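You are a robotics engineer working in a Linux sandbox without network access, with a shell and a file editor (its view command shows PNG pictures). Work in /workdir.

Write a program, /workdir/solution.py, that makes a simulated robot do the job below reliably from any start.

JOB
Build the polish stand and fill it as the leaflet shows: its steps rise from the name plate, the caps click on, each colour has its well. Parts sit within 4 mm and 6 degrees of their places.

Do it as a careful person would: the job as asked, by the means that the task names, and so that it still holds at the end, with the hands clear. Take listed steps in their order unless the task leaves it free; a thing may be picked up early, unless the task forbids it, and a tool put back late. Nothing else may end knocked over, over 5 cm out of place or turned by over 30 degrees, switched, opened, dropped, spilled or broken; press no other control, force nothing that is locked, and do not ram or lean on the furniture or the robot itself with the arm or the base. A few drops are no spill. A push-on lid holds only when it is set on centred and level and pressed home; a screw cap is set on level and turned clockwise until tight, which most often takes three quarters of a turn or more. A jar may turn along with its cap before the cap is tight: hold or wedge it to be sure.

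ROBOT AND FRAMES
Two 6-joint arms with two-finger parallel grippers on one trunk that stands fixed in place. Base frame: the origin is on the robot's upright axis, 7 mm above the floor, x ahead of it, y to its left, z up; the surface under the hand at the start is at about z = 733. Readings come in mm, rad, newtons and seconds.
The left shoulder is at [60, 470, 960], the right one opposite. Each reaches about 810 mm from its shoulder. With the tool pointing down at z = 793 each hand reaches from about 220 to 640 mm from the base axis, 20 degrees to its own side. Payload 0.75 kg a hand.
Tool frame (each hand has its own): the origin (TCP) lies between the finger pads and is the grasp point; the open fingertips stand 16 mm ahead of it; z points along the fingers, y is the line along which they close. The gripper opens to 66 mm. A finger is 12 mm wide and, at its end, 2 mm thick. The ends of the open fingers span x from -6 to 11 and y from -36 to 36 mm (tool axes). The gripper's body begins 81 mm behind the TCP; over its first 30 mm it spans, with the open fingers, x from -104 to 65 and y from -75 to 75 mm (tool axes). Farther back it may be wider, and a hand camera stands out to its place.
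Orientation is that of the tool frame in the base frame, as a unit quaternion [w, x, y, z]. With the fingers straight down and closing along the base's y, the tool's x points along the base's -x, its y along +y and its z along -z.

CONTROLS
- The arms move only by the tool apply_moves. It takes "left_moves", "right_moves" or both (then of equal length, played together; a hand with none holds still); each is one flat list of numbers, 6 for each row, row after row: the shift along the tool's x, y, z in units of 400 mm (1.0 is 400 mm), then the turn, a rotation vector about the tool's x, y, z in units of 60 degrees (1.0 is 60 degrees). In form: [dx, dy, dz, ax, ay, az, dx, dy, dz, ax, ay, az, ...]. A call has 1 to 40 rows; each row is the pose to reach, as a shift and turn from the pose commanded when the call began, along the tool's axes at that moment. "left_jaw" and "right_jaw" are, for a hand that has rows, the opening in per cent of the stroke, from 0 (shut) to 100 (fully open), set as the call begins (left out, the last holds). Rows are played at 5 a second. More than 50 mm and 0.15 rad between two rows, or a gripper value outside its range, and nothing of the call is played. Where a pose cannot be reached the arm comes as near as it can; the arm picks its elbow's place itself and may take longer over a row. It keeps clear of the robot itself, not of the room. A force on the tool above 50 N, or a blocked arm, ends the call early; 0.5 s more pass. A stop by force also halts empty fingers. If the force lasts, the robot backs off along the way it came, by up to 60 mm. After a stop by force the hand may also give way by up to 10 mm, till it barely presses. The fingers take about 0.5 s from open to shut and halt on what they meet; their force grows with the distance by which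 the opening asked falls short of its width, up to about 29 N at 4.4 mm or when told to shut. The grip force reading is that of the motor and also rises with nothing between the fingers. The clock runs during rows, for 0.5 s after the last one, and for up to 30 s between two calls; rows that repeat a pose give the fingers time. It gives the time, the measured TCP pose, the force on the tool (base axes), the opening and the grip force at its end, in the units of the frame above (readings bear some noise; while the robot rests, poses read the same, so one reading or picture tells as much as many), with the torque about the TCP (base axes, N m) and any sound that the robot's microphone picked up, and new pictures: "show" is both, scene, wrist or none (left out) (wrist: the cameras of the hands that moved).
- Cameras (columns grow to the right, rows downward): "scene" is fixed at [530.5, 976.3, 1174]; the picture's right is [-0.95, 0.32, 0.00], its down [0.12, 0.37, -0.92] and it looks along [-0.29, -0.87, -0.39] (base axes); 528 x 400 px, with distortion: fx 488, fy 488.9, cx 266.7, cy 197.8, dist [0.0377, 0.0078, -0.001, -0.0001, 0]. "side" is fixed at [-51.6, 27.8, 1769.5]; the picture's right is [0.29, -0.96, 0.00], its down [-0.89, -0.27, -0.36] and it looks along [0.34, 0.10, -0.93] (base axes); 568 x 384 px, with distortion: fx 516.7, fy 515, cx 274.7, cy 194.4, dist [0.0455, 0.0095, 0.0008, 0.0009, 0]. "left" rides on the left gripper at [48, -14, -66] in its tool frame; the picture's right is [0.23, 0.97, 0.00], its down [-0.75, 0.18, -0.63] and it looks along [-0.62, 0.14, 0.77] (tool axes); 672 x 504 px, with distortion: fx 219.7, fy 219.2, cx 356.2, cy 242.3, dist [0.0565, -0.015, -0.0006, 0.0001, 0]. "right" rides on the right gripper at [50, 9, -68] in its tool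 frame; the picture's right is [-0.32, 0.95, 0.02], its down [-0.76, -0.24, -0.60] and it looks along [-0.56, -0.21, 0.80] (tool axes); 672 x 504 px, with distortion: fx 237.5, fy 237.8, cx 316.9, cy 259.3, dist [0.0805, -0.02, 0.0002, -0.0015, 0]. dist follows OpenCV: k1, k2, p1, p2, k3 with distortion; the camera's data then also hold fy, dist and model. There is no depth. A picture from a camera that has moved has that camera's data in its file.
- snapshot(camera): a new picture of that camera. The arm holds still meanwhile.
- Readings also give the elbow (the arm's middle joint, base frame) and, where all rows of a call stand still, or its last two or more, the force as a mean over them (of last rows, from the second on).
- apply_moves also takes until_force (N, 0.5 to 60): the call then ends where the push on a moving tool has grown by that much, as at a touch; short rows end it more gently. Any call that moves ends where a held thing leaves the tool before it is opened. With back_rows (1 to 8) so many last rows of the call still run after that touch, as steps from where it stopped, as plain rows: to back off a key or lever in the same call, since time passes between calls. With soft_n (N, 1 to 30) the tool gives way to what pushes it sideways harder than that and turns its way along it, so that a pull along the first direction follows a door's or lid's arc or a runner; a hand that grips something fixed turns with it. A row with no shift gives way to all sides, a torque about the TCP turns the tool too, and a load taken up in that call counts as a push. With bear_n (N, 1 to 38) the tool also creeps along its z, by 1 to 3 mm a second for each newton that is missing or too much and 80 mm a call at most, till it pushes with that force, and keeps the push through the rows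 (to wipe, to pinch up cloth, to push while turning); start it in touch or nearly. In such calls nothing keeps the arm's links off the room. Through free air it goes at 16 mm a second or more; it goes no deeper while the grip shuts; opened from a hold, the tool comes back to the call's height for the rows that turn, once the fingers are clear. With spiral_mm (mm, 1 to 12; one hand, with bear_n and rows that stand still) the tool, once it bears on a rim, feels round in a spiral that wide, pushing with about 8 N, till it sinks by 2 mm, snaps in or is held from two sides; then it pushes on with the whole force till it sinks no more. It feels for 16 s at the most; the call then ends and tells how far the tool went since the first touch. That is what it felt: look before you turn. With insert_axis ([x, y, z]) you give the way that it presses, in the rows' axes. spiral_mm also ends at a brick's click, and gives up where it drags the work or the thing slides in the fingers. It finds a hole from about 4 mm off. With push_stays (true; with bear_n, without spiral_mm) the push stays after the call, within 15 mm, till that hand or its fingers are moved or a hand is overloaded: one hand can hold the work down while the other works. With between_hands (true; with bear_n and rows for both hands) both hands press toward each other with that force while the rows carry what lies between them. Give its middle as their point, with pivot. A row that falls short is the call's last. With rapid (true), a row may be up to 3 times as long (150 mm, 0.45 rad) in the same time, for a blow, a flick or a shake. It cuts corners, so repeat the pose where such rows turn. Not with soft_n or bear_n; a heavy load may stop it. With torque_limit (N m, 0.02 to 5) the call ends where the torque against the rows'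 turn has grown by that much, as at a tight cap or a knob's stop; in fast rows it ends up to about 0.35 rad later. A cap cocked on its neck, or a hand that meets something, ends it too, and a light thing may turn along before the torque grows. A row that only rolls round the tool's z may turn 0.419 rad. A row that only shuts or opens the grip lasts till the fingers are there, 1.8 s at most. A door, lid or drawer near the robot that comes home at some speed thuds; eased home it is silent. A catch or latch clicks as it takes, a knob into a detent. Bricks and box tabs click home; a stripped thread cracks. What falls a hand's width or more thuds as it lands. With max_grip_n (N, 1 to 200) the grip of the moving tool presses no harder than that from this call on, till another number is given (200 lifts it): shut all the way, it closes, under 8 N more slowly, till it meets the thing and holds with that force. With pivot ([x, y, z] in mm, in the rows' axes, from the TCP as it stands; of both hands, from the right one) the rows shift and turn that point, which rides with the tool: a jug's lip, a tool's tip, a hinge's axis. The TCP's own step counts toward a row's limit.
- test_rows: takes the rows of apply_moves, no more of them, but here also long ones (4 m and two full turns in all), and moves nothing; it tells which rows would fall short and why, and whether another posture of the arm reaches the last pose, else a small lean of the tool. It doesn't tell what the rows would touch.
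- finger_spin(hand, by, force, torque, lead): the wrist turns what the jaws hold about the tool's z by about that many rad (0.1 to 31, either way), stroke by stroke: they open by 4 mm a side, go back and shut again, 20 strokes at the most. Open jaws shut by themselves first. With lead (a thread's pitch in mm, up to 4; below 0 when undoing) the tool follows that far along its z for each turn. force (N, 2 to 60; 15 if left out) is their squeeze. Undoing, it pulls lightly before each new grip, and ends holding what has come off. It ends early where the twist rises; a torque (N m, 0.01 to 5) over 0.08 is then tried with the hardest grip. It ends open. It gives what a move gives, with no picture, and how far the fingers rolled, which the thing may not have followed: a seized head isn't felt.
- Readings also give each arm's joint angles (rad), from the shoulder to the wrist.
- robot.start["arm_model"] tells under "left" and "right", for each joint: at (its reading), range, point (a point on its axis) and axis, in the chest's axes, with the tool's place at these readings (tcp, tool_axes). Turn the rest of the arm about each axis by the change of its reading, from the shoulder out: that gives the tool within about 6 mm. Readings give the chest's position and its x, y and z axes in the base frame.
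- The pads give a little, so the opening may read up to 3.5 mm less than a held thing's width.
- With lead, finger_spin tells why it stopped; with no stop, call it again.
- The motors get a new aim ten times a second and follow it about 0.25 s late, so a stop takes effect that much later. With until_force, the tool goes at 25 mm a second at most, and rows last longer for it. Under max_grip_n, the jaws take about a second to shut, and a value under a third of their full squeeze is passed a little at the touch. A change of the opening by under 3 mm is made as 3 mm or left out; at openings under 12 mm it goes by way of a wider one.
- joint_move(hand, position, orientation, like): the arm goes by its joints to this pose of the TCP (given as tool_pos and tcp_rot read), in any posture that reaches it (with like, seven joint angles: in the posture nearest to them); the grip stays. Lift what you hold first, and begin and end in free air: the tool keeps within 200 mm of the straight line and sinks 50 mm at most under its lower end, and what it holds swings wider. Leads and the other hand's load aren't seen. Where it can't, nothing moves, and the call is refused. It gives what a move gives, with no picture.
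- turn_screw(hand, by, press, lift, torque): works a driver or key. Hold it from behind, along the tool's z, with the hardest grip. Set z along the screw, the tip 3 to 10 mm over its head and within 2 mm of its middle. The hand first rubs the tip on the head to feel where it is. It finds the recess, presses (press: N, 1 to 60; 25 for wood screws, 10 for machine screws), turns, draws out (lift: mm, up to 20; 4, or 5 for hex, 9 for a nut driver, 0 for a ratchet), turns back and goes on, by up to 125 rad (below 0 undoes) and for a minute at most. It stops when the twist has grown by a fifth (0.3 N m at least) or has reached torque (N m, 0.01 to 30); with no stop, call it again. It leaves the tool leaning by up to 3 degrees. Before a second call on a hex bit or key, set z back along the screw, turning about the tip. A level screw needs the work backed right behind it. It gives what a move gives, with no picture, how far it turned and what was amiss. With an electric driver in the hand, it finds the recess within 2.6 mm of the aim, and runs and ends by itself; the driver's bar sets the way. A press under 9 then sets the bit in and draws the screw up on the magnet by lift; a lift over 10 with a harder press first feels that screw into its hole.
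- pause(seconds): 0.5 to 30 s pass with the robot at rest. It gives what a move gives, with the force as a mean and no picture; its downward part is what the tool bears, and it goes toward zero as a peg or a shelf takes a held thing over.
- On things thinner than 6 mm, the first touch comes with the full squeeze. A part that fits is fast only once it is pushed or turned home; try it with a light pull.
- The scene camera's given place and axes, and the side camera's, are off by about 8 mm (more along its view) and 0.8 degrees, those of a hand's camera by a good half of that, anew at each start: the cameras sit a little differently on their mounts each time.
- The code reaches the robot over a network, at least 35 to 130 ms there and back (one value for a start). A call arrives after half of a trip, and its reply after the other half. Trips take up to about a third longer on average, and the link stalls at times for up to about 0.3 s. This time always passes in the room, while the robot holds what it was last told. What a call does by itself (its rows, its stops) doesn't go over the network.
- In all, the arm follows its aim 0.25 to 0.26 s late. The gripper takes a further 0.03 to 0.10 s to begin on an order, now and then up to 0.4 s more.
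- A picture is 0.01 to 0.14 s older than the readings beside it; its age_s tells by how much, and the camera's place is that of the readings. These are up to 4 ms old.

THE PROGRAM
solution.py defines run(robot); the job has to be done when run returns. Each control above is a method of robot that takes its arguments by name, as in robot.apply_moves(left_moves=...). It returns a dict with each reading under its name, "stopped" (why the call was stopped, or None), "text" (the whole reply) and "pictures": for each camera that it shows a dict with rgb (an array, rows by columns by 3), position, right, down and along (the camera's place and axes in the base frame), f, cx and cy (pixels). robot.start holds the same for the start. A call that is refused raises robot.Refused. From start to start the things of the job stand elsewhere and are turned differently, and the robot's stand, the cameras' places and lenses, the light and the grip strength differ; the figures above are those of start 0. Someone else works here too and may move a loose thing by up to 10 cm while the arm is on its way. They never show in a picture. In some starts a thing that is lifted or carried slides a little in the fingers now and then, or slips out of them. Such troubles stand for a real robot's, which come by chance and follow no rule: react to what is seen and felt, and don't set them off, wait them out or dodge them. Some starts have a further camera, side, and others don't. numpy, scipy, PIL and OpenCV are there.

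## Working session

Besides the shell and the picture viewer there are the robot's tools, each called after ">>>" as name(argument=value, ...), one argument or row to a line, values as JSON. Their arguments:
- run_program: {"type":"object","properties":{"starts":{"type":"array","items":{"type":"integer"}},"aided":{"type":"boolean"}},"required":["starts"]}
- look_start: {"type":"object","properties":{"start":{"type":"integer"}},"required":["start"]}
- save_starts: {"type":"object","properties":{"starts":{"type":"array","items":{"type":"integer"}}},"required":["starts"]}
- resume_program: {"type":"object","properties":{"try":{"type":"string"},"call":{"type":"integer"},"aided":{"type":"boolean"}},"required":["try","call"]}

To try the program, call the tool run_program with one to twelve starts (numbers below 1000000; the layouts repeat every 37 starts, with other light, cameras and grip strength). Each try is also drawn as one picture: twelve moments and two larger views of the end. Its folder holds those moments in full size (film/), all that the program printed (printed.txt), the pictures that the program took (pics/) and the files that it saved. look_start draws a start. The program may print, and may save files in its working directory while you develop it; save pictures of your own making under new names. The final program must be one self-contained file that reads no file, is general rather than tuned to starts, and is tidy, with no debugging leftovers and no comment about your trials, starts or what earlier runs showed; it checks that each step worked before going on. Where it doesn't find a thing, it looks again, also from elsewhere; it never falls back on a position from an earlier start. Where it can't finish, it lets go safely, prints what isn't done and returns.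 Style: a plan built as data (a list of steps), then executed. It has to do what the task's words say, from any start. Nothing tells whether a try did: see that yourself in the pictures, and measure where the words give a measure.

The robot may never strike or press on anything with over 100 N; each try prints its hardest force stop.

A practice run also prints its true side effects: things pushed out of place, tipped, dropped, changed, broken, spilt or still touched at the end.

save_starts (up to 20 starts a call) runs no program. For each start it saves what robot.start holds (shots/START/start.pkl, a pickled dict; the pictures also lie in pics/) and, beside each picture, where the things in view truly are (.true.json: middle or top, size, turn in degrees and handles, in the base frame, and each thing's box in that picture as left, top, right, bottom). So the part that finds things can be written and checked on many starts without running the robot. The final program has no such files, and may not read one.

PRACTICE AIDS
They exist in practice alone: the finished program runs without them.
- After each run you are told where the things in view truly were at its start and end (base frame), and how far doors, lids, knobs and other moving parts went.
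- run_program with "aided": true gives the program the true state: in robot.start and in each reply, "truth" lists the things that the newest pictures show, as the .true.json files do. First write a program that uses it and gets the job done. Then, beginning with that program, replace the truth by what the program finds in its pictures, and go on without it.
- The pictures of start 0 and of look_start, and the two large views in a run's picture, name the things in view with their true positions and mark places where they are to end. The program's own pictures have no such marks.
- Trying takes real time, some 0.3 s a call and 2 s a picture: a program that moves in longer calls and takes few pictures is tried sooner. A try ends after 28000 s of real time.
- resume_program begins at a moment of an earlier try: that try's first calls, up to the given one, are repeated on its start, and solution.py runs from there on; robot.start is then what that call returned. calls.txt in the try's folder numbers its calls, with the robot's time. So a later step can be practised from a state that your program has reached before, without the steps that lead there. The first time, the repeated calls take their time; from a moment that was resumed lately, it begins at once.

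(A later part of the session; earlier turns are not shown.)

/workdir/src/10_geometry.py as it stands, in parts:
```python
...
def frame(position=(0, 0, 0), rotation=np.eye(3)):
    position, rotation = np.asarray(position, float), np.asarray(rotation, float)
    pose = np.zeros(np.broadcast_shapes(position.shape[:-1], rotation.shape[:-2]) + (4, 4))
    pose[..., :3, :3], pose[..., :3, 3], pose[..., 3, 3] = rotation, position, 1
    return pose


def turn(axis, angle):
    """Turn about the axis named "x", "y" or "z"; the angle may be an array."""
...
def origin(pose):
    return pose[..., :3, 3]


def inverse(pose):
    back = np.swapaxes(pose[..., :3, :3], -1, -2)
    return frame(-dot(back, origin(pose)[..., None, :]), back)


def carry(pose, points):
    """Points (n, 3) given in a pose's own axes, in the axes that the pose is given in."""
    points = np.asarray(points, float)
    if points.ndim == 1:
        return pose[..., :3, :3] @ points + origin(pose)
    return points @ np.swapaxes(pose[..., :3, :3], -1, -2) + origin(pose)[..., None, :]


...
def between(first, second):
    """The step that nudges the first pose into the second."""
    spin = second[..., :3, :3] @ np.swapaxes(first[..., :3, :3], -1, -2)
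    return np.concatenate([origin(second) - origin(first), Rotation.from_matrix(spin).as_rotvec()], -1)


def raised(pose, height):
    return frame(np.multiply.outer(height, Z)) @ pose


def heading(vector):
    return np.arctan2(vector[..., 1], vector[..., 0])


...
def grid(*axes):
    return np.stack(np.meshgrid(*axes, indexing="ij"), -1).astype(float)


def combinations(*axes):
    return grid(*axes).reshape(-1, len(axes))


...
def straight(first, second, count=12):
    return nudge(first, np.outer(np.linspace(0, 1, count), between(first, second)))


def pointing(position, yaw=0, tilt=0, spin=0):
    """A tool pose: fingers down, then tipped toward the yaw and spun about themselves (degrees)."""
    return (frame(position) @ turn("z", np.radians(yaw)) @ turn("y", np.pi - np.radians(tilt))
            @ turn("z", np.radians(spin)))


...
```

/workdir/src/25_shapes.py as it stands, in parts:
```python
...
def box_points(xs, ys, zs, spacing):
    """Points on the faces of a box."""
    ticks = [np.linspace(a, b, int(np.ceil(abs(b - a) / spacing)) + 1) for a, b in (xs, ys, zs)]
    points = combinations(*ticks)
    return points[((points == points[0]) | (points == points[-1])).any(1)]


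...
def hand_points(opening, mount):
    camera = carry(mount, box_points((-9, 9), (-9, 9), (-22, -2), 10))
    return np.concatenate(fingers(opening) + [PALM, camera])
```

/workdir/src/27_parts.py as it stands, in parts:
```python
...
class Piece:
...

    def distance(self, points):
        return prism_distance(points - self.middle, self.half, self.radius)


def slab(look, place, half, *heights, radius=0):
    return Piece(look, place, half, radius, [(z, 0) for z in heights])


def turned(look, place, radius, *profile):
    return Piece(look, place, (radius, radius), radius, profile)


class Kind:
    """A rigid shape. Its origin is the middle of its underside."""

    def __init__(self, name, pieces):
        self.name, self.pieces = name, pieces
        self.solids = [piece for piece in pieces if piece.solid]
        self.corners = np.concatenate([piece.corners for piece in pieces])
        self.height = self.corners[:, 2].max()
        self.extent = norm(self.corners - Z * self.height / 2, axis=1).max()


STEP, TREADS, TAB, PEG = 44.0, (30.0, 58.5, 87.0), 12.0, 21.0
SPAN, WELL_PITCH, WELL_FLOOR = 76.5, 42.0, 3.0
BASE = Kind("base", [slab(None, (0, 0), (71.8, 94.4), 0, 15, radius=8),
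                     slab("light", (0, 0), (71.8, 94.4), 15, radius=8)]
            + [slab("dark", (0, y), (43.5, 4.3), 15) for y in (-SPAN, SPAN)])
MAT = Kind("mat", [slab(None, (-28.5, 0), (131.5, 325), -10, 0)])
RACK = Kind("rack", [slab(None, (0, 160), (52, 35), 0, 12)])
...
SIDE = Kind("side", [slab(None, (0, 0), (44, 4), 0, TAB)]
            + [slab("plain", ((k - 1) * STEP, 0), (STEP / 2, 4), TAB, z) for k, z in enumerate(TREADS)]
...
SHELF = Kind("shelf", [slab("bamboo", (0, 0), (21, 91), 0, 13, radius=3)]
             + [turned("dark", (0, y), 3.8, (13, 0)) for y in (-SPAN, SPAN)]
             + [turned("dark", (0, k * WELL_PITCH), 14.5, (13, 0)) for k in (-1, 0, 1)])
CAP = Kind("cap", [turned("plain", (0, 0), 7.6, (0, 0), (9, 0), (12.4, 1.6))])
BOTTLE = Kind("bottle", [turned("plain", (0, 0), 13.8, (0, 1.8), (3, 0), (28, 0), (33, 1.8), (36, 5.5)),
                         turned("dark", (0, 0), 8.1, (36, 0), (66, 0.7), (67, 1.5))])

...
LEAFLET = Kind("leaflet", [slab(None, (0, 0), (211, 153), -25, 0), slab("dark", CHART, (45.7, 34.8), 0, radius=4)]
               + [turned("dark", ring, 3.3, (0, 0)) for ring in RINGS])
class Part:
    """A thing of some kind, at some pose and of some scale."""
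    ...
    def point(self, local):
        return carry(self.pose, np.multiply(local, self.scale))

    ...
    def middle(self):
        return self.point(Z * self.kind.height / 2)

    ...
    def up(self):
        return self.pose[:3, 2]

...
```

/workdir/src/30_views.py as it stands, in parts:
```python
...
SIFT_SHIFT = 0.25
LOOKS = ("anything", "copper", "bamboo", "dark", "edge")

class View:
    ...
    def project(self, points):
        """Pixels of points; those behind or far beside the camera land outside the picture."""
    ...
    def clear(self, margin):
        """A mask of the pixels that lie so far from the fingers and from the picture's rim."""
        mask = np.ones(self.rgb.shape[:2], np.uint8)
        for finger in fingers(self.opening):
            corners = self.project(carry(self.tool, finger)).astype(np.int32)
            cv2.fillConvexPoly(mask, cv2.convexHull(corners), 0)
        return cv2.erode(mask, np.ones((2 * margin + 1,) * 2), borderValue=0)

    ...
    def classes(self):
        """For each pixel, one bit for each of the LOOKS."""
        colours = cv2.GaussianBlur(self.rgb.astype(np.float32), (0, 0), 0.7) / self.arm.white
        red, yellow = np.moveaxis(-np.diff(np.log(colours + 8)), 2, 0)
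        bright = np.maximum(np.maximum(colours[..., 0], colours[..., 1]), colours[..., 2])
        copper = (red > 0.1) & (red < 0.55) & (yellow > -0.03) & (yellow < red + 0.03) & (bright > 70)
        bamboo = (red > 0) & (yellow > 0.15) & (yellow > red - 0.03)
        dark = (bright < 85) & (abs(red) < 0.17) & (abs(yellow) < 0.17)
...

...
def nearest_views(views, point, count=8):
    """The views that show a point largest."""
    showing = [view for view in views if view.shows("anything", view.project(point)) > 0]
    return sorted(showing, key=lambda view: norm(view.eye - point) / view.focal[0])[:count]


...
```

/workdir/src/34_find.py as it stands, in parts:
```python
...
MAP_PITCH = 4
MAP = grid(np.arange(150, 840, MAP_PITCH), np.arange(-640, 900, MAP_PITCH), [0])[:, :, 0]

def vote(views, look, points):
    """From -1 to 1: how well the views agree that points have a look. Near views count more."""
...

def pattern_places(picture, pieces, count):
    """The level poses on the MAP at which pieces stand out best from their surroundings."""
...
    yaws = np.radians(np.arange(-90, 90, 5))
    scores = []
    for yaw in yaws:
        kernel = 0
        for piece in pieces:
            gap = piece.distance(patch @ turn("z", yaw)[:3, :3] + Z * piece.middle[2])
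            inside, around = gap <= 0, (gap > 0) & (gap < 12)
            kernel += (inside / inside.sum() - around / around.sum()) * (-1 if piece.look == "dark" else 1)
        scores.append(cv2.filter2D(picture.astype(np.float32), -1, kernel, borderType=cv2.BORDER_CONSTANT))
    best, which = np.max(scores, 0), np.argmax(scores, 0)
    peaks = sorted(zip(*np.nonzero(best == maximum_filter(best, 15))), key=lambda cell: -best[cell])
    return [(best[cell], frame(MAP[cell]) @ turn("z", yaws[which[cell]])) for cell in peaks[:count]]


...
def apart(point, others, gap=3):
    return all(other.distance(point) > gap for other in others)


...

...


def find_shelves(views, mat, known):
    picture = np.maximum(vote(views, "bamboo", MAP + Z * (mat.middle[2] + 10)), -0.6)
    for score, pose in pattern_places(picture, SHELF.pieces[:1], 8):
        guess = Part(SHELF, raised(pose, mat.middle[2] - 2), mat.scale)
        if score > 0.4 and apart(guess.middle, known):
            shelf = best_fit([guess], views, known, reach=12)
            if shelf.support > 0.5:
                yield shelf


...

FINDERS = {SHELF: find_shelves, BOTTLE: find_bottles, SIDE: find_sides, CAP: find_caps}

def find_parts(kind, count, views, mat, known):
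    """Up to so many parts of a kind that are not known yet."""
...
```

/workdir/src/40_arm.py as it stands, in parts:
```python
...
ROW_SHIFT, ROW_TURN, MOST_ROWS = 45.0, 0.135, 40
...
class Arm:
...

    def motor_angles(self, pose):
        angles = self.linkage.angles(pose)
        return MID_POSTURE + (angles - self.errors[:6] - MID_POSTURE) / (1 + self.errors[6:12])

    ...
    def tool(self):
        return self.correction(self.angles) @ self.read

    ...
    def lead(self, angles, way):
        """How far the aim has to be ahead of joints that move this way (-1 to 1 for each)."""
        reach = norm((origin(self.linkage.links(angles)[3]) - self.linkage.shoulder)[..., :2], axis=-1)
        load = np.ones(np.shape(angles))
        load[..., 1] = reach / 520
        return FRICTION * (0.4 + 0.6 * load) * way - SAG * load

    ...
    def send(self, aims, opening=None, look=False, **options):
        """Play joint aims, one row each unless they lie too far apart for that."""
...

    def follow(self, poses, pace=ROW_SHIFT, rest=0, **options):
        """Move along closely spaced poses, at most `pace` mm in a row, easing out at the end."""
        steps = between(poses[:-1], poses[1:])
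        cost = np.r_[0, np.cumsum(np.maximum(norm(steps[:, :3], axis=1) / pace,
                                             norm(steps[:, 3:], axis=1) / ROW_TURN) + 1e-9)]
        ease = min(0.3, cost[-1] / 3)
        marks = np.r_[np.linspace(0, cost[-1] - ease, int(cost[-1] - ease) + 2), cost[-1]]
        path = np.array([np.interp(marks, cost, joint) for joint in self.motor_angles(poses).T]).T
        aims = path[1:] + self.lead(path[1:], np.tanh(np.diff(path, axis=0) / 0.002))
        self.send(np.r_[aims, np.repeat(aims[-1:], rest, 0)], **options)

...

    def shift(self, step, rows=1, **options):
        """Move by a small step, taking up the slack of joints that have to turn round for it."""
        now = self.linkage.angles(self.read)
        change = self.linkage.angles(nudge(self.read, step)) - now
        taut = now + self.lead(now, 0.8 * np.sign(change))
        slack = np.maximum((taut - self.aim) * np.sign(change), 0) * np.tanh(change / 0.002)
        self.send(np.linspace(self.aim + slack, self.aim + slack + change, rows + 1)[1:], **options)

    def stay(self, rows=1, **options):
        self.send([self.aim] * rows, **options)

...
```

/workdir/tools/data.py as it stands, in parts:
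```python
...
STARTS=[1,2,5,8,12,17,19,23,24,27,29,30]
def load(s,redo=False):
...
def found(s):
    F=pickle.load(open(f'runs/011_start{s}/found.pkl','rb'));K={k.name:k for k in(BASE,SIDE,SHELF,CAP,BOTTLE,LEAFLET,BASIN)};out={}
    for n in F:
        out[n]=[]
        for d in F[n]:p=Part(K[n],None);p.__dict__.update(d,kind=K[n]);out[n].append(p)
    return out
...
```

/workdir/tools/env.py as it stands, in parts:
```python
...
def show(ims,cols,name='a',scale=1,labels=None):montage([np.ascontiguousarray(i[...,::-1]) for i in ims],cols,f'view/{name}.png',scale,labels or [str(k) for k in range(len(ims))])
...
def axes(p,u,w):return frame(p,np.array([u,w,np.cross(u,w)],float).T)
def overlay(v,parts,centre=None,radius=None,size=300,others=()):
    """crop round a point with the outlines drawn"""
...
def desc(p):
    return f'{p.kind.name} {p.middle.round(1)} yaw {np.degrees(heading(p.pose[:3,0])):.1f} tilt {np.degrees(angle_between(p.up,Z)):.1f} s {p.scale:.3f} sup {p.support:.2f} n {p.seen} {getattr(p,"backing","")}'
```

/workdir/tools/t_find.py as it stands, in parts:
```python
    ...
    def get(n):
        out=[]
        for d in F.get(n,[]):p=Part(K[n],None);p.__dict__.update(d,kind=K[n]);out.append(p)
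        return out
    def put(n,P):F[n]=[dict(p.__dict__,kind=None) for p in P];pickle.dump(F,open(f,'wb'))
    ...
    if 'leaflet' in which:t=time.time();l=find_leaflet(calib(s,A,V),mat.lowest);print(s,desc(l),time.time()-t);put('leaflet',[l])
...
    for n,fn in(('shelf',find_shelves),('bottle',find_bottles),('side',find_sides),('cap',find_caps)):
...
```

View /workdir/view/a.png

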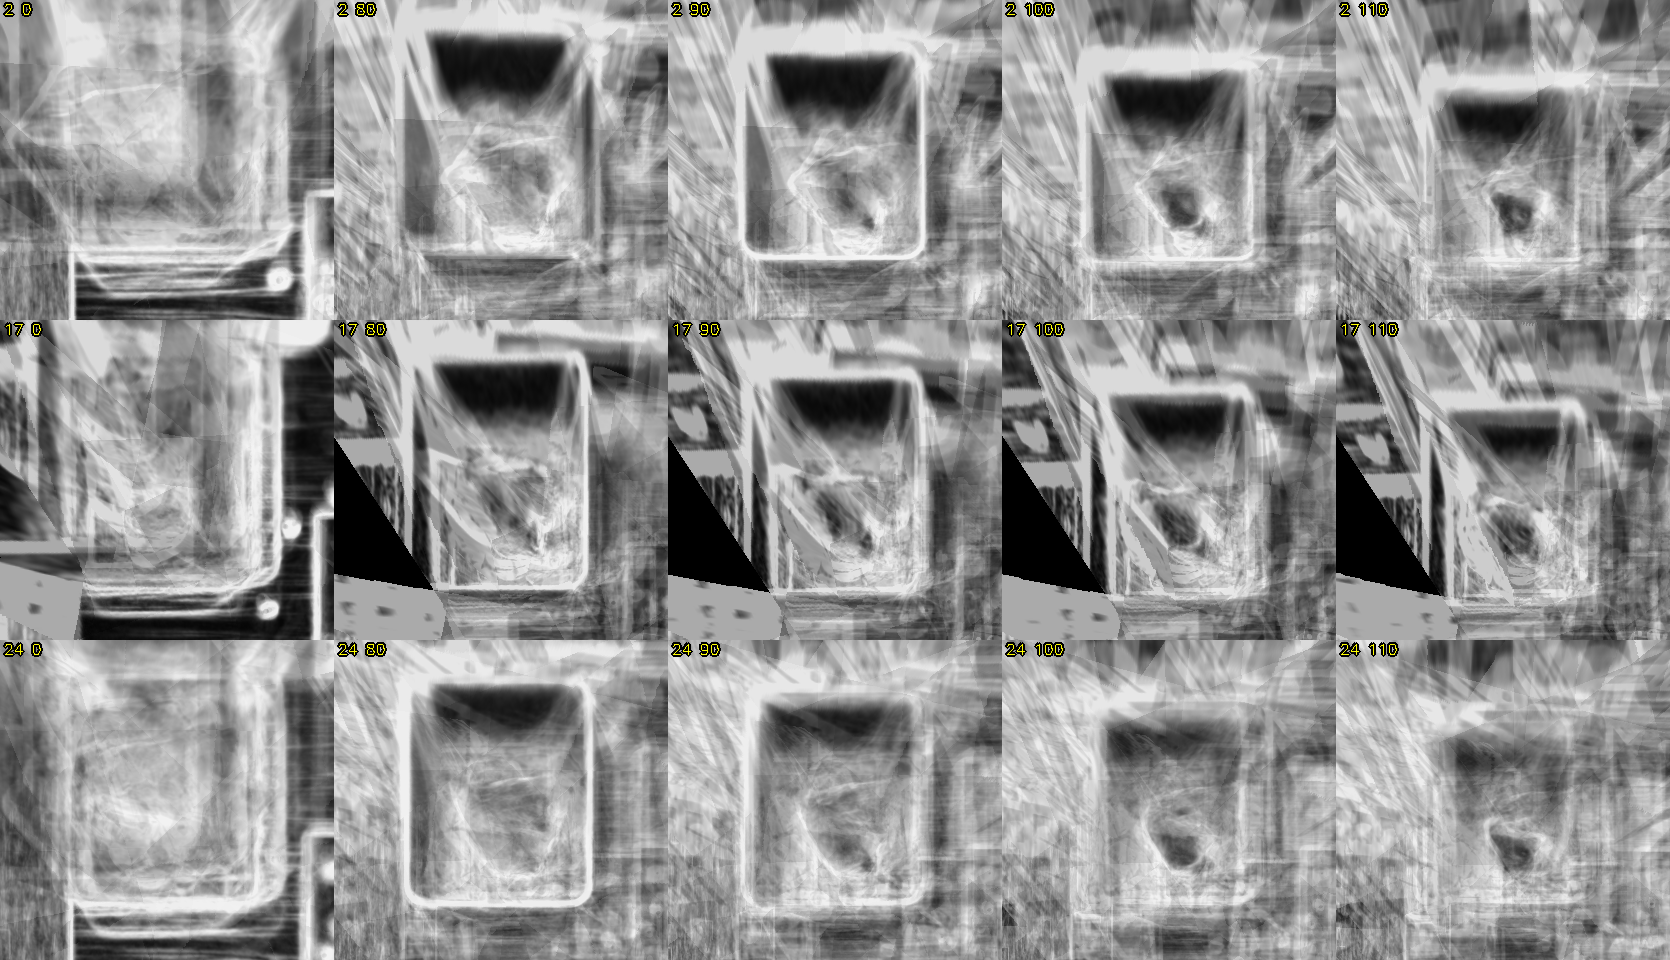

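```bash
cd /workdir && python - <<'E'
p='src/30_views.py';s=open(p).read()
s=s.replace('"bamboo", "dark")','"bamboo", "dark", "edge")')
s=s.replace('''        return (self.clear(4) * (1 + 2 * copper + 4 * bamboo + 8 * dark)).astype(np.uint8)''','''        edge = cv2.morphologyEx(np.log(bright + 10), cv2.MORPH_GRADIENT, np.ones((5, 5))) > 0.12
        return (self.clear(4) * (1 + 2 * copper + 4 * bamboo + 8 * dark + 16 * edge)).astype(np.uint8)''')
open(p,'w').write(s)
p='src/27_parts.py';s=open(p).read()
s=s.replace('''SIDE = Kind("side",''','''BASIN = Kind("basin", [slab(None, (0, 0), (163, 137), 0, 86, radius=30),
                       slab("plain", (0, 0), (163, 137), 86, radius=30)])
SIDE = Kind("side",''')
open(p,'w').write(s)
p='src/34_find.py';s=open(p).read()
s=s.replace("np.arange(150, 800, MAP_PITCH), np.arange(-640, 800, MAP_PITCH)","np.arange(150, 840, MAP_PITCH), np.arange(-640, 900, MAP_PITCH)")
s=s.replace("""    patch = grid(*[np.arange(-34, 35) * MAP_PITCH] * 2, [0])[:, :, 0]
""","""    cells = int(norm(pieces[0].half[:2]) + 16) // MAP_PITCH
    patch = grid(*[np.arange(-cells, cells + 1) * MAP_PITCH] * 2, [0])[:, :, 0]
""").replace("-1, kernel))","-1, kernel, borderType=cv2.BORDER_CONSTANT))")
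s=s.replace('''def find_shelves(''','''def find_basin(views, floor):
    rim = BASIN.pieces[1]
    band = [slab(look, (0, 0), rim.half[:2] + width, 0, radius=rim.radius + width)
            for look, width in (("light", 5), ("dark", -7))]
    guesses = [Part(BASIN, raised(pose, floor))
               for _, pose in pattern_places(vote(views, "edge", MAP + Z * (floor + BASIN.height)), band, 4)]
    fits = [fit(guess, views, (8, 8, 3, 0, 0, 0.05), (16, 8, 4, 2), growth=0.02) for guess in guesses]
    print([round(part.support, 2) for part in fits])  #dev
    return [part for part in fits if part.support > 0.55][:1]


def find_shelves(''',1)
open(p,'w').write(s)
p='tools/data.py';s=open(p).read().replace("BOTTLE,LEAFLET)}","BOTTLE,LEAFLET,BASIN)}");open(p,'w').write(s)
p='tools/t_find.py';s=open(p).read().replace("BOTTLE,LEAFLET)}","BOTTLE,LEAFLET,BASIN)}")
s=s.replace("    known=[base,rack]+get('leaflet')","""    if 'basin' in which:t=time.time();l=find_basin(V,mat.lowest);print(s,[(desc(x),carry(inverse(base.pose),origin(x.pose))) for x in l],round(time.time()-t,1));put('basin',l)
    known=[base,rack]+get('leaflet')+get('basin')""");open(p,'w').write(s)
E
./py tools/t_find.py basin,cap
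```

```text
[np.float32(0.56), np.float32(0.68), np.float32(0.31), np.float32(0.43)]
1 [('basin [566.  726.2 779. ] yaw -83.1 tilt 0.0 s 0.982 sup 0.56 n 509 [0.   0.56]', array([131.56, 587.47, -13.08]))] 1.2
1 cap 6 of 2 1.7s sup [0.83 0.82 0.8  0.8  0.75 0.74] err [3.8 3.5]
[np.float32(0.81), np.float32(0.16), np.float32(0.19), np.float32(0.17)]
2 [('basin [712.4 489.4 793.5] yaw -5.3 tilt 0.0 s 0.987 sup 0.81 n 751 [0.   0.81]', array([175.86, 554.6 ,  -3.55]))] 1.2
2 cap 6 of 2 1.6s sup [0.89 0.83 0.82 0.8  0.79 0.73] err [4.9 6.2]
[np.float32(0.62), np.float32(0.15), np.float32(0.37), np.float32(0.48)]
5 [('basin [516.3 806.  787.1] yaw -87.6 tilt 0.0 s 0.887 sup 0.62 n 372 [0.   0.62]', array([123.38, 562.69,  -3.64]))] 1.1
5 cap 6 of 2 1.6s sup [0.76 0.7  0.68 0.65 0.64 0.52] err [1.8 2.1]
[np.float32(0.72), np.float32(0.42), np.float32(0.39), np.float32(0.15)]
8 [('basin [631.8 558.2 774.4] yaw 6.0 tilt 0.0 s 1.029 sup 0.72 n 651 [0.   0.72]', array([172.58, 567.42, -12.95]))] 1.1
8 cap 6 of 2 1.9s sup [0.85 0.83 0.75 0.74 0.72 0.71] err [3.4 3. ]
[np.float32(0.21), np.float32(0.21), np.float32(0.19), np.float32(0.2)]
12 [] 1.2
12 cap 6 of 2 1.7s sup [0.83 0.76 0.72 0.68 0.68 0.57] err [5.1 6.5]
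[np.float32(0.74), np.float32(0.46), np.float32(0.4), np.float32(0.23)]
17 [('basin [676.2 669.9 776.3] yaw -4.7 tilt 0.0 s 1.032 sup 0.74 n 383 [0.   0.74]', array([168.96, 562.65, -15.54]))] 1.1
17 cap 6 of 2 1.7s sup [0.81 0.78 0.76 0.76 0.76 0.74] err [8.  6.5]
[np.float32(0.81), np.float32(0.19), np.float32(0.2), np.float32(0.24)]
19 [('basin [587.6 726.7 790.3] yaw 5.5 tilt 0.0 s 0.957 sup 0.81 n 425 [0.   0.81]', array([170.72, 561.73,  -0.45]))] 1.1
19 cap 6 of 2 1.7s sup [0.9  0.85 0.83 0.82 0.77 0.77] err [4.2 5.7]
[np.float32(0.56), np.float32(0.65), np.float32(0.19), np.float32(0.31)]
23 [('basin [616.5 736.9 784.3] yaw 87.2 tilt 0.0 s 0.971 sup 0.56 n 414 [0.   0.56]', array([134.73, 586.18,  -8.31]))] 1.1
23 cap 6 of 2 1.7s sup [0.82 0.79 0.78 0.75 0.69 0.69] err [7.2 7. ]
[np.float32(0.76), np.float32(0.48), np.float32(0.2), np.float32(0.4)]
24 [('basin [623.6 510.6 786.7] yaw 0.5 tilt 0.0 s 1.014 sup 0.76 n 632 [0.   0.76]', array([170.84, 555.06, -15.35]))] 1.2
24 cap 6 of 2 1.6s sup [0.79 0.73 0.73 0.7  0.64 0.51] err [4.9 6.5]
[np.float32(0.71), np.float32(0.37), np.float32(0.2), np.float32(0.36)]
27 [('basin [724.6 516.6 786.8] yaw -5.3 tilt 0.0 s 0.985 sup 0.71 n 736 [0.   0.71]', array([157.58, 553.98,  -5.28]))] 1.2
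27 cap 6 of 2 1.4s sup [0.84 0.83 0.83 0.81 0.79 0.7 ] err [3.9 5.5]
[np.float32(0.38), np.float32(0.57), np.float32(0.27), np.float32(0.26)]
29 [('basin [617.1 658.4 786.6] yaw 87.5 tilt 0.0 s 1.003 sup 0.57 n 566 [0.   0.57]', array([138.93, 593.08, -10.2 ]))] 1.1
29 cap 6 of 2 1.7s sup [0.87 0.87 0.84 0.78 0.76 0.62] err [5.5 6.5]
[np.float32(0.87), np.float32(0.46), np.float32(0.43), np.float32(0.34)]
30 [('basin [687.  639.8 786.2] yaw -4.7 tilt 0.0 s 0.968 sup 0.87 n 475 [0.   0.87]', array([172.04, 554.88,  -6.36]))] 1.1
30 cap 6 of 2 1.5s sup [0.81 0.79 0.76 0.72 0.72 0.66] err [6.7 4.2]
```

```bash
cd /workdir && python - <<'E'
p='src/34_find.py';s=open(p).read()
s=s.replace("def pattern_places(picture, pieces, count):","def pattern_places(picture, pieces, count, yaws=np.radians(np.arange(-90, 90, 5))):").replace("    yaws = np.radians(np.arange(-90, 90, 5))\n","")
a=s.index('def find_basin(');b=s.index('def find_shelves(')
s=s[:a]+'''def find_basins(views, mat, known):
    rim = BASIN.pieces[1]
    band = [slab(look, (0, 0), rim.half[:2] + width, 0, radius=rim.radius + width)
            for look, width in (("light", 5), ("dark", -7))]
    picture = vote(views, "edge", MAP + Z * (mat.lowest + BASIN.height))
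    guesses = [Part(BASIN, raised(pose, mat.lowest)) for way in mat.pose[:3, :2].T
               for _, pose in pattern_places(picture, band, 12, [heading(way)])]
    fits = [fit(guess, views, (8, 8, 3, 0, 0, 0.05), (16, 8, 4, 2), growth=0.01)
            for guess in guesses if apart(guess.middle, known + [mat], 130)]
    return sorted((basin for basin in fits if basin.support > 0.55 and basin.seen > 100),
                  key=lambda basin: -basin.support)


'''+s[b:]
s=s.replace("FINDERS = {SHELF","FINDERS = {BASIN: find_basins, SHELF").replace("np.arange(150, 840,","np.arange(150, 900,")
open(p,'w').write(s)
p='tools/t_find.py';s=open(p).read().replace("find_basin(V,mat.lowest)","find_parts(BASIN,1,V,mat,[base])");open(p,'w').write(s)
E
./py tools/t_find.py basin
```

```text
1 [('basin [631.6 702.5 780.9] yaw 6.5 tilt 0.0 s 0.947 sup 0.68 n 572 [0.   0.68]', array([193.85, 556.02,  -9.2 ]))] 2.5
2 [('basin [712.5 489.5 793.5] yaw -5.3 tilt 0.0 s 0.987 sup 0.81 n 751 [0.   0.81]', array([175.9 , 554.62,  -3.58]))] 2.3
5 [('basin [562.7 801.4 781.7] yaw 2.5 tilt 0.0 s 1.030 sup 0.67 n 422 [0.   0.67]', array([169.58, 555.84, -14.98]))] 1.7
8 [('basin [631.5 557.9 774.5] yaw 6.0 tilt 0.0 s 1.028 sup 0.72 n 649 [0.   0.72]', array([172.25, 567.1 , -12.71]))] 2.3
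12 [('basin [731.7 621.5 804.4] yaw -5.3 tilt 0.0 s 0.970 sup 0.71 n 361 [0.   0.71]', array([178.85, 565.72,  -3.64]))] 2.0
17 [('basin [687.4 661.1 779. ] yaw -4.9 tilt 0.0 s 0.978 sup 0.62 n 399 [0.   0.62]', array([180.8 , 554.76, -10.38]))] 2.0
19 [('basin [588.  727.1 790.2] yaw 5.5 tilt 0.0 s 0.960 sup 0.81 n 425 [0.   0.81]', array([171.15, 562.13,  -0.68]))] 1.9
23 [('basin [667.1 702.9 785.2] yaw -2.9 tilt 0.0 s 0.949 sup 0.65 n 485 [0.   0.65]', array([186.97, 554.76,  -6.4 ]))] 1.9
24 [('basin [623.6 510.6 786.7] yaw 0.5 tilt 0.0 s 1.014 sup 0.76 n 632 [0.   0.76]', array([170.82, 555.05, -15.33]))] 1.5
27 [('basin [724.7 516.7 786.8] yaw -5.3 tilt 0.0 s 0.985 sup 0.71 n 736 [0.   0.71]', array([157.69, 554.04,  -5.33]))] 2.4
29 [('basin [648.4 635.8 784.9] yaw -2.5 tilt 0.0 s 1.038 sup 0.70 n 609 [0.  0.7]', array([171.11, 571.71, -13.17]))] 1.9
30 [('basin [687.1 639.9 786.1] yaw -4.7 tilt 0.0 s 0.968 sup 0.87 n 475 [0.   0.87]', array([172.16, 554.94,  -6.42]))] 2.0
```

```bash
cd /workdir && python - <<'E'
p='src/27_parts.py';s=open(p).read()
s=s.replace('''slab(None, (0, 0), (163, 137), 0, 86, radius=30),''','''slab(None, (0, 0), (167, 141), -20, 86, radius=30),''')
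s=s.replace('''RACK = Kind(''','''TABLE = Kind("table", [slab(None, (0, 0), (900, 1200), -300, -10)])
PLATFORM = Kind("platform", [slab(None, (0, 0), (180, 590), 775, 837)])
RACK = Kind(''')
s=s.replace('''    def __init__(self, name, pieces):
        self.name, self.pieces = name, pieces
''','''    def __init__(self, name, pieces, ways_round=1):
        self.name, self.pieces, self.round = name, pieces, ways_round > 2
        self.spins = turn("z", np.arange(ways_round) * 2 * np.pi / ways_round)
''')
s=s.replace("(13, 0)) for k in (-1, 0, 1)])","(13, 0)) for k in (-1, 0, 1)], 2)").replace("(12.4, 1.6))])","(12.4, 1.6))], 24)").replace("(67, 1.5))])","(67, 1.5))], 24)")
open(p,'w').write(s)

p='src/40_arm.py';s=open(p).read()
s=s.replace('''    def motor_angles(self, pose):
        angles = self.linkage.angles(pose)
        return''','''    def motor_angles(self, angles):
        return''')
a=s.index('    def follow(');b=s.index('    def shift(')
s=s[:a]+'''    def follow(self, path, pace=ROW_SHIFT, rest=0, **options):
        """Move along closely spaced true joint angles, at most `pace` mm in a row, easing out at the end."""
        poses = self.linkage.tool(path)
        steps = between(poses[:-1], poses[1:])
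        cost = np.r_[0, np.cumsum(np.maximum(norm(steps[:, :3], axis=1) / pace,
                                             norm(steps[:, 3:], axis=1) / ROW_TURN) + 1e-9)]
        ease = min(0.3, cost[-1] / 3)
        marks = np.r_[np.linspace(0, cost[-1] - ease, int(cost[-1] - ease) + 2), cost[-1]]
        path = np.array([np.interp(marks, cost, joint) for joint in self.motor_angles(path).T]).T
        aims = path[1:] + self.lead(path[1:], np.tanh(np.diff(path, axis=0) / 0.002))
        self.send(np.r_[aims, np.repeat(aims[-1:], rest, 0)], **options)

    def path(self, first, second):
        return np.clip(self.linkage.angles(straight(first, second)), self.linkage.low, self.linkage.high)

    def line(self, pose, **options):
        self.follow(self.path(self.tool, pose), **options)

'''+s[b:]
s=s.replace('''    def stay(self''','''    def settle(self, pose, tolerance, attempts=6):
        """Work off what friction leaves of the way to a pose."""
        for _ in range(attempts):
            step = between(self.tool, pose)
            print("      settle", step * [1, 1, 1, 57.3, 57.3, 57.3])  #dev
            if norm(step * [1, 1, 0.7, 40, 40, 40]) < tolerance:
                break
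            self.shift(step)

    def stay(self''')
open(p,'w').write(s)
E
cat > src/50_plan.py <<'E'
# ---------------------------------------------------------------- planning grips and ways

ROOMY = 30.0
PLAY_IN_JAWS = 12.0


class Grip:
    """A way to hold a part: by what point, how deep behind the fingertips, and how the hand is turned."""

    def __init__(self, point, width, depth, yaw, lean, spin, cost):
        self.point, self.width, self.cost = np.array(point, float), width, cost
        self.pad = np.array([4, 0, 16 - depth])
        self.turned = pointing((0, 0, 0), yaw, lean, spin)

    def pose(self, scale):
        """The tool's pose in the part's axes."""
        return frame(self.point * scale) @ self.turned @ frame(-self.pad)


def depth_for(drop, lean):
    """The depth at which a leaning fingertip's corner reaches so far below the gripped point."""
    lean = np.radians(abs((lean + 45) % 90 - 45))
    return (drop - 6 * np.sin(lean)) / np.cos(lean)


def awkward(lean):
    return 0.3 * (lean / 45) ** 2


def list_grips():
    grips = {SIDE: [], SHELF: [], CAP: [], BOTTLE: []}
    for spin in (0, 180):
        for lean in range(-45, 46, 15):
            grips[SIDE] += [Grip((8, 0, 48), 8, 10, 0, lean, spin, awkward(lean)),
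                            Grip((36, 0, 72), 8, 10, 0, lean, spin, awkward(lean) + 0.1)]
            grips[SHELF] += [Grip((0, y, 6.5), 42, depth_for(4.5, lean), 90, lean, spin, awkward(lean) + awkward(y))
                             for y in (0, 25, 50)]
        for lean in (-45, -30, 30, 45):
            grips[SIDE].append(Grip((STEP, 0, 76), STEP, 7, 90, lean, spin, awkward(lean) + 0.3))
        for lean in range(0, 181, 15):
            grips[CAP].append(Grip((0, 0, 6.2), 15.2, depth_for(4.7, lean), 0, lean, spin,
                                   awkward((lean + 45) % 90 - 45)))
            if lean <= 120:
                grips[BOTTLE].append(Grip((0, 0, 55 - lean / 12), 15.5, 9, 0, lean, spin, awkward(min(lean, 45))))
            if 45 <= lean <= 135:
                grips[BOTTLE].append(Grip((0, 0, 19), 27.5, 7, 0, lean, spin, 0.35))
    return grips


GRIPS = list_grips()


def clearance(points, obstacles, enough=ROOMY):
    """How far each point is from the nearest obstacle, up to what is enough."""
    flat = points.reshape(-1, 3)
    x, y, z = flat.T.copy()
    gaps = np.full(len(flat), float(enough))
    for obstacle in obstacles:
        corners = obstacle.point(obstacle.kind.corners)
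        low, high = corners.min(0) - enough, corners.max(0) + enough
        near = np.flatnonzero((z < high[2]) & (y > low[1]) & (y < high[1]) & (x > low[0]) & (x < high[0]))
        if len(near):
            gaps[near] = np.minimum(gaps[near], obstacle.distance(flat[near]))
    return gaps.reshape(points.shape[:-1])


def strain(arm, tools):
    """The cost of tool poses for the joints; infinite where they, or a short lift, are out of reach."""
    slack = np.min([arm.linkage.slack(arm.motor_angles(arm.linkage.angles(raised(tools, lift))))
                    for lift in (0, 30)], 0)
    return np.where(slack > 0.03, 4 * np.maximum(0.45 - slack, 0) ** 2, np.inf)


def tightness(arm, tools, opening, obstacles):
    """The cost of coming down to tool poses among obstacles; infinite where the hand would touch."""
    hand = hand_points(opening, arm.mount)
    wanted = np.interp(hand[:, 2], (-72, -10), (14, 5))
    points = carry(tools, hand) + np.outer(hand[:, 2] > 0, 4 * Z)
    gaps = clearance(points + np.multiply.outer([0, 18, 40], Z)[:, None, None], obstacles, 14)
    room = (gaps / wanted).min((0, 2))
    return np.where(room > 0.25, 3 * np.maximum(1 - room, 0) ** 2, np.inf)


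class Hop:
    """One carry: the part is gripped in the pose `start` and let go in the pose `end`."""

    def __init__(self, arm, grip, start, end, last):
        self.arm, self.grip, self.start, self.end, self.last = arm, grip, start, end, last


def cheapest_route(costs, tolls, goals):
    """Pose and grip numbers by turns, from pose 0 to one of the goals; None if there is no way."""
    totals = np.r_[0, np.full(len(costs) - 1, np.inf)]
    routes = [[0]] * len(costs)
    for _ in range(4):
        holding = totals[:, None] + costs
        sources = holding.argmin(0)
        arriving = holding.min(0) + costs + tolls[:, None]
        routes = [routes[sources[grip]] + [grip, pose] if arriving[pose, grip] < totals[pose] else routes[pose]
                  for pose, grip in enumerate(arriving.argmin(1))]
        totals = np.minimum(totals, arriving.min(1))
    goal = min(goals, key=lambda pose: totals[pose])
    cheapest_route.total = totals[goal]  #dev
    return routes[goal] if np.isfinite(totals[goal]) else None


def plan_hops(part, goals, rests, arms, obstacles, doubts):
    """The best carries that bring a part into one of the goal poses, by way of resting poses if need be.

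    Goals and rests are (pose, cost). Room for the hand is checked only for grips that a best route uses.
    """
    stations = [(part.levelled(), 0)] + goals + rests
    poses = np.array([pose for pose, _ in stations])[:, None] @ part.kind.spins
    tolls = 1.0 + np.array([cost for _, cost in stations])
    holds = [(arm, grip) for arm in arms for grip in GRIPS[part.kind]]
    costs = np.full((len(poses), len(holds), len(part.kind.spins)), np.inf)
    for k, (arm, grip) in enumerate(holds):
        tools = poses @ grip.pose(part.scale)
        sound = (tools[..., 2, 2] < -0.2) & (abs(tools[..., 2, 1]) < 0.52)
        if sound.any():
            tools = tools[sound]
            costs[:, k][sound] = (grip.cost + strain(arm, tools) + 2 * tools[:, 2, 1] ** 2
                                  + 0.3 * (1 + tools[:, 2, 2]) + doubts(arm, tools))
    checked = set()
    while route := cheapest_route(costs.min(2), tolls, range(1, 1 + len(goals))):
        uses = {(route[k + side], route[k]) for k in range(1, len(route), 2) for side in (-1, 1)}
        if uses <= checked:
            ends = [[poses[pose, costs[pose, hold].argmin()] for pose in (first, second)]
                    for first, hold, second in zip(route[::2], route[1::2], route[2::2])]
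            return [Hop(*holds[hold], *pair, pair is ends[-1]) for hold, pair in zip(route[1::2], ends)]
        for pose, hold in uses - checked:
            (arm, grip), spins = holds[hold], np.isfinite(costs[pose, hold])
            costs[pose, hold, spins] += tightness(
                arm, poses[pose, spins] @ grip.pose(part.scale), grip.width * part.scale + PLAY_IN_JAWS, obstacles)
            if pose == 0:
                costs[:, hold] += 0
        checked |= uses
    return []
E
python - <<'E'
p='/workdir/src/50_plan.py';s=open(p).read()
s=s.replace('''            if pose == 0:
                costs[:, hold] += 0
''','')
s=s.replace('''        if sound.any():
''','''        hand = hand_points(grip.width * part.scale + PLAY_IN_JAWS, arm.mount)
        if sound.any() and part.distance(carry(part.pose @ grip.pose(part.scale), hand)).min() > 4.5:
''')
open(p,'w').write(s)
p='/workdir/src/27_parts.py';s=open(p).read()
s=s.replace('''    def distance(self, points):
        local = self.local''','''    def levelled(self):
        """The pose; a round part that does not stand is taken with its y axis level."""
        if not self.kind.round or abs(self.up[2]) > 0.95:
            return self.pose
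        return self.pose @ turn("z", heading(self.pose[2]))

    def distance(self, points):
        local = self.local''')
open(p,'w').write(s)
E
cat > src/55_scene.py <<'E'
# ---------------------------------------------------------------- what is known of the table

COUNTS = {SHELF: 3, BOTTLE: 9, SIDE: 2, CAP: 6}
SEAT = BASE.height - TAB


class Scene:
    """The base with its surroundings, and the parts."""

    def __init__(self, base, leaflet):
        self.base, self.leaflet, self.parts = base, leaflet, []
        self.table, self.mat, self.rack = (Part(kind, base.pose, base.scale) for kind in (TABLE, MAT, RACK))
        self.fixtures = [base, self.rack, leaflet, Part(PLATFORM, np.eye(4))]

    def others(self, *parts):
        """All that stands on the table and the mat, but for these parts."""
        return [other for other in self.fixtures + self.parts if other not in parts]

    def obstacles(self, *parts):
        return self.others(*parts) + [self.table, self.mat]

    def all(self, kind):
        return [part for part in self.parts if part.kind is kind]

    def rests(self, part):
        """Free poses on the mat or the bare base where a part can be put down, with their costs."""
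        kind, scale = part.kind, part.scale
        if kind.round:
            lying = frame((-kind.height / 2 * scale, 0, kind.pieces[0].radius * scale)) @ turn("y", np.pi / 2)
            stances = np.r_[[np.eye(4)], turn("z", np.arange(8) * np.pi / 4) @ lying]
        else:
            stances = turn("z", np.arange(12 // len(kind.spins)) * np.pi / 6)
        body = box_points(*zip(kind.corners.min(0), kind.corners.max(0)), 15) * scale
        found = []
        for ground, places in ((self.mat, combinations(np.arange(-120, 70, 20), np.arange(-280, 281, 20), [0])),
                               (self.base, combinations([0], [-40, 0, 40], [BASE.height]))):
            poses = (ground.pose @ frame(places * scale))[:, None] @ stances
            points = carry(poses, body[body[:, 2] < 30])
            top = ground.kind.pieces[0]
            rim = (top.half - abs(ground.local(points) - top.middle))[..., :2].min((2, 3))
            room = np.minimum(clearance(points, self.others(part, ground), 40).min(2), rim + 15)
            for stance in range(len(stances)):
                taken = []
                for k in np.argsort(-room[:, stance], kind="stable"):
                    if room[k, stance] > 10 and all(norm(places[k] - other) > 70 for other in taken):
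                        taken.append(places[k])
                        found.append((poses[k, stance], 4 / room[k, stance] + norm(places[k]) / 2000))
        return found
E
cat > tools/t_plan.py <<'E'
from data import *
def scene_of(s):
    F=found(s);S=Scene(F['base'][0],F['leaflet'][0]);S.fixtures+=F['basin'];S.parts=F['shelf']+F['side']+F['bottle']+F['cap'];return S
def hd(h):return f"{h.arm.name[0]} g{h.grip.point.round().astype(int)} w{h.grip.width:.0f} t{np.degrees(np.arccos(-(h.start@h.grip.turned)[2,2])):.0f}>{np.degrees(np.arccos(-(h.end@h.grip.turned)[2,2])):.0f}"
if __name__=='__main__':
  for s in [int(x) for x in sys.argv[1:]] or STARTS:
    A,V,C=load(s);S=scene_of(s);b=S.base;T0=time.time();n=0
    def do(name,cands,loc):
        global n
        t=time.time();best=None
        for p in cands:
            R=S.rests(p);G=[(b.pose@frame(np.multiply(loc,b.scale)),0)] if loc else [r for r in R if r[0][2,2]>.9]
            H=plan_hops(p,G,R,A,S.obstacles(p),lambda a,t:0)
            if H and(best is None or cheapest_route.total<best[0]):best=(cheapest_route.total,p,H)
            if best and best[0]<1.5:break
        if best is None:print(s,name,'NO PLAN',desc(cands[0]));return cands[0]
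        c,p,H=best;n+=len(H)
        if c>1.8:print(s,name,'%.1f %.1fs'%(c,time.time()-t),' | '.join(map(hd,H)))
        p.pose=H[-1].end;return p
    L=S.all(SIDE)
    for y in(-SPAN,SPAN):L.remove(do('side',L,(0,y,SEAT)))
    L=S.all(SHELF)
    for k in range(3):L.remove(do(f'shelf{k}',L,((k-1)*STEP,0,SEAT+TREADS[k])))
    L=S.all(CAP)
    for y in(-SPAN,SPAN):
        for k in range(3):L.remove(do(f'cap{k}{y:+.0f}',L,((k-1)*STEP,y,SEAT+TREADS[k]+13)))
    L=S.all(BOTTLE);U=[p for p in L if p.up[2]<.9]
    while U:U.remove(do('standup',U,None))
    for k in(2,1,0):
        for y in(1,0,-1):L.remove(do(f'bottle{k}{y}',L[:1],((k-1)*STEP,y*WELL_PITCH,SEAT+TREADS[k]+3)))
    print(s,'hops',n,'%.0fs'%(time.time()-T0))
E
./py tools/t_plan.py 1 2
```

```text
1 shelf2 1.9 0.1s l g[0 0 6] w42 t30>30
1 standup 2.5 0.2s r g[ 0  0 19] w28 t32>60
1 bottle21 4.1 0.1s r g[ 0  0 51] w16 t45>45 | l g[ 0  0 54] w16 t15>15
1 bottle20 NO PLAN bottle [605.7 106.6 783.7] yaw 4.2 tilt 0.2 s 1.003 sup 0.80 n 380 [0.63 0.97]
1 bottle2-1 3.2 0.1s r g[ 0  0 52] w16 t30>30 | l g[ 0  0 54] w16 t15>15
1 bottle11 2.4 0.1s r g[ 0  0 54] w16 t15>15 | l g[ 0  0 54] w16 t15>15
1 bottle00 2.0 0.1s r g[ 0  0 51] w16 t45>45
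1 hops 23 2s
2 side 3.0 0.2s l g[36  0 72] w8 t30>30 | r g[ 8  0 48] w8 t0>0
2 side 1.8 0.1s l g[ 8  0 48] w8 t15>15
2 shelf2 2.5 0.1s l g[ 0 25  6] w42 t46>45
2 cap0-76 1.8 0.7s l g[0 0 6] w15 t30>30
2 cap1-76 2.1 0.7s l g[0 0 6] w15 t45>45
2 cap2-76 2.4 0.5s l g[0 0 6] w15 t15>15 | r g[0 0 6] w15 t15>15
2 cap1+76 NO PLAN cap [618.8  94.2 750.7] yaw -3.0 tilt 0.5 s 1.024 sup 0.79 n 135 [0.79]
2 cap2+76 NO PLAN cap [587.  -31.9 760. ] yaw 4.7 tilt 0.1 s 1.024 sup 0.73 n 130 [0.73]
2 standup 2.0 0.1s r g[ 0  0 50] w16 t32>60
2 hops 21 4s
```

```bash
cd /workdir && ./py tools/t_plan.py 5 8 12 17 19 23 24 27 29 30 | awk '/NO PLAN|hops/ || $3>2.9' | cut -c1-130
```

```text
5 shelf2 NO PLAN shelf [545.3 345.4 756.9] yaw 18.4 tilt 21.5 s 0.971 sup 0.77 n 1135 [0.63 0.95 0.96 0.91 0.93 0.93]
5 cap2+76 NO PLAN cap [537.3 303.8 749.8] yaw 0.8 tilt 0.2 s 0.971 sup 0.52 n 65 [0.52]
5 standup 4.4 0.8s l g[ 0  0 19] w28 t21>15 | l g[ 0  0 19] w28 t45>45
5 hops 21 3s
8 side 3.2 0.2s l g[36  0 72] w8 t30>30 | r g[ 8  0 48] w8 t15>15
8 shelf2 4.7 0.1s r g[ 0 25  6] w42 t45>45
8 bottle21 NO PLAN bottle [614.7  23.4 777.6] yaw -1.9 tilt 0.3 s 1.020 sup 0.78 n 439 [0.59 0.97]
8 hops 22 4s
12 cap2+76 NO PLAN cap [629.4 100.8 760.4] yaw 8.1 tilt 179.2 s 1.001 sup 0.57 n 121 [0.57]
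12 standup 4.7 0.5s r g[ 0  0 19] w28 t21>15 | r g[ 0  0 51] w16 t45>45
12 standup NO PLAN bottle [646.   44.5 768.2] yaw -104.1 tilt 91.7 s 1.001 sup 0.86 n 350 [0.84 0.89]
12 bottle11 NO PLAN bottle [646.   44.5 768.2] yaw -104.1 tilt 91.7 s 1.001 sup 0.86 n 350 [0.84 0.89]
12 hops 22 4s
17 cap2+76 3.9 1.0s l g[0 0 6] w15 t45>45 | l g[0 0 6] w15 t30>60
17 standup 4.1 1.1s r g[ 0  0 19] w28 t30>30 | r g[ 0  0 51] w16 t45>45
17 standup 6.1 0.6s r g[ 0  0 19] w28 t30>0 | r g[ 0  0 19] w28 t45>45
17 bottle21 NO PLAN bottle [576.5  64.  769.8] yaw -0.9 tilt 0.2 s 0.998 sup 0.78 n 421 [0.63 0.95]
17 bottle20 NO PLAN bottle [554.5 131.3 779.5] yaw -1.2 tilt 0.2 s 0.998 sup 0.79 n 413 [0.59 0.97]
17 hops 24 8s
19 standup 4.5 0.5s r g[ 0  0 19] w28 t32>30 | l g[ 0  0 52] w16 t60>30
19 standup NO PLAN bottle [612.5 132.5 755. ] yaw -141.2 tilt 92.0 s 1.005 sup 0.87 n 357 [0.82 0.95]
19 standup NO PLAN bottle [685.1 -66.8 755.4] yaw 103.8 tilt 91.7 s 1.005 sup 0.89 n 310 [0.87 0.97]
19 bottle21 NO PLAN bottle [571.9  51.8 784.6] yaw -4.6 tilt 0.4 s 1.005 sup 0.77 n 408 [0.68 0.87]
19 bottle11 NO PLAN bottle [612.5 132.5 755. ] yaw -141.2 tilt 92.0 s 1.005 sup 0.87 n 357 [0.82 0.95]
19 bottle01 NO PLAN bottle [685.1 -66.8 755.4] yaw 103.8 tilt 91.7 s 1.005 sup 0.89 n 310 [0.87 0.97]
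19 hops 20 4s
23 standup 3.2 0.7s r g[ 0  0 19] w28 t33>60
23 standup NO PLAN bottle [595.9 171.6 758.9] yaw 23.4 tilt 83.2 s 1.032 sup 0.72 n 338 [0.56 0.92]
23 bottle20 NO PLAN bottle [556.  138.3 785.6] yaw 2.1 tilt 0.4 s 1.032 sup 0.77 n 354 [0.61 0.94]
23 bottle1-1 NO PLAN bottle [595.9 171.6 758.9] yaw 23.4 tilt 83.2 s 1.032 sup 0.72 n 338 [0.56 0.92]
23 hops 21 4s
24 cap2+76 NO PLAN cap [575.8 -19.5 755.5] yaw 2.0 tilt 0.3 s 1.040 sup 0.64 n 130 [0.64]
24 standup 4.1 0.8s l g[ 0  0 19] w28 t31>0 | l g[ 0  0 51] w16 t45>45
24 hops 23 5s
27 side 3.5 0.2s l g[36  0 72] w8 t30>30 | r g[ 8  0 48] w8 t30>30
27 shelf2 3.1 0.1s l g[ 0 50  6] w42 t45>45
27 standup 4.3 0.3s r g[ 0  0 49] w16 t25>75
27 standup NO PLAN bottle [ 658.3 -118.   772.1] yaw -7.2 tilt 57.3 s 1.003 sup 0.80 n 439 [0.83 0.77]
27 bottle21 NO PLAN bottle [646.6  34.7 776.5] yaw -2.7 tilt 0.3 s 1.003 sup 0.77 n 447 [0.58 0.98]
27 bottle1-1 NO PLAN bottle [ 658.3 -118.   772.1] yaw -7.2 tilt 57.3 s 1.003 sup 0.80 n 439 [0.83 0.77]
27 hops 22 4s
29 cap1+76 3.7 1.5s l g[0 0 6] w15 t45>45 | l g[0 0 6] w15 t30>59
29 cap2+76 4.4 0.8s l g[0 0 6] w15 t30>60 | l g[0 0 6] w15 t30>60
29 standup 6.0 0.5s r g[ 0  0 19] w28 t20>15 | r g[ 0  0 51] w16 t45>44
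29 standup NO PLAN bottle [596.8 -23.5 760.4] yaw -122.8 tilt 92.3 s 1.029 sup 0.88 n 412 [0.87 0.92]
29 bottle21 NO PLAN bottle [596.8 -23.5 760.4] yaw -122.8 tilt 92.3 s 1.029 sup 0.88 n 412 [0.87 0.92]
29 hops 25 9s
30 shelf1 3.5 0.4s r g[ 0 25  6] w42 t15>15 | l g[0 0 6] w42 t0>0
30 shelf2 NO PLAN shelf [594.7 293.8 757.7] yaw -5.3 tilt 23.2 s 1.012 sup 0.77 n 1113 [0.61 0.96 0.96 0.94 0.95 0.95]
30 cap2+76 4.9 0.5s l g[0 0 6] w15 t30>60 | l g[0 0 6] w15 t15>75
30 hops 22 3s
```

```bash
cd /workdir && ./py - <<'E'
from t_plan import *
ims=[];L=[]
for s,c in [(5,(545,345)),(30,(595,294)),(12,(646,44)),(19,(612,132)),(19,(685,-67)),(23,(596,172)),(27,(658,-118)),(29,(597,-23))]:
    A,V,C=load(s);S=scene_of(s);p=min(S.parts,key=lambda p:norm(p.middle[:2]-c))
    vs=[v for v in nearest_views(V,p.middle,14) if norm(v.project(p.middle)-v.centre)<230]
    ims.append(overlay(vs[0],[],p.middle,130,400));L.append(f'{s} {c}')
    R=S.rests(p);G=[r for r in R if r[0][2,2]>.9];H=plan_hops(p,G,R,A,S.obstacles(p),lambda a,t:0)
    print(s,c,[int(norm((p.middle-a.linkage.shoulder)[:2])) for a in A],'leaflet gap %.0f'%S.leaflet.distance(p.middle),p.up,'%.1f'%cheapest_route.total,' | '.join(map(hd,H)))
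show(ims,4,labels=L)
E
```

```text
5 (545, 345) [501, 948] leaflet gap 49 [0.35 0.11 0.93] inf 
30 (595, 294) [562, 932] leaflet gap 112 [ 0.39 -0.03  0.92] inf 
12 (646, 44) [724, 779] leaflet gap 36 [ 1.   -0.05 -0.03] 5.6 l g[ 0  0 19] w28 t45>45 | r g[ 0  0 51] w16 t45>45
19 (612, 132) [647, 817] leaflet gap 37 [ 1.   -0.03 -0.04] 4.1 l g[ 0  0 19] w28 t28>30 | l g[ 0  0 49] w16 t15>75
19 (685, -67) [823, 743] leaflet gap 71 [ 1.    0.08 -0.03] inf 
23 (596, 172) [613, 836] leaflet gap 32 [ 0.99 -0.04  0.12] 5.9 l g[ 0  0 19] w28 t31>0 | l g[ 0  0 51] w16 t45>45
27 (658, -118) [839, 694] leaflet gap 22 [ 0.84 -0.01  0.54] 5.0 r g[ 0  0 19] w28 t33>0 | r g[ 0  0 51] w16 t45>45
29 (597, -23) [729, 698] leaflet gap 40 [ 1.    0.07 -0.04] 5.7 r g[ 0  0 19] w28 t43>45 | l g[ 0  0 50] w16 t30>59
```

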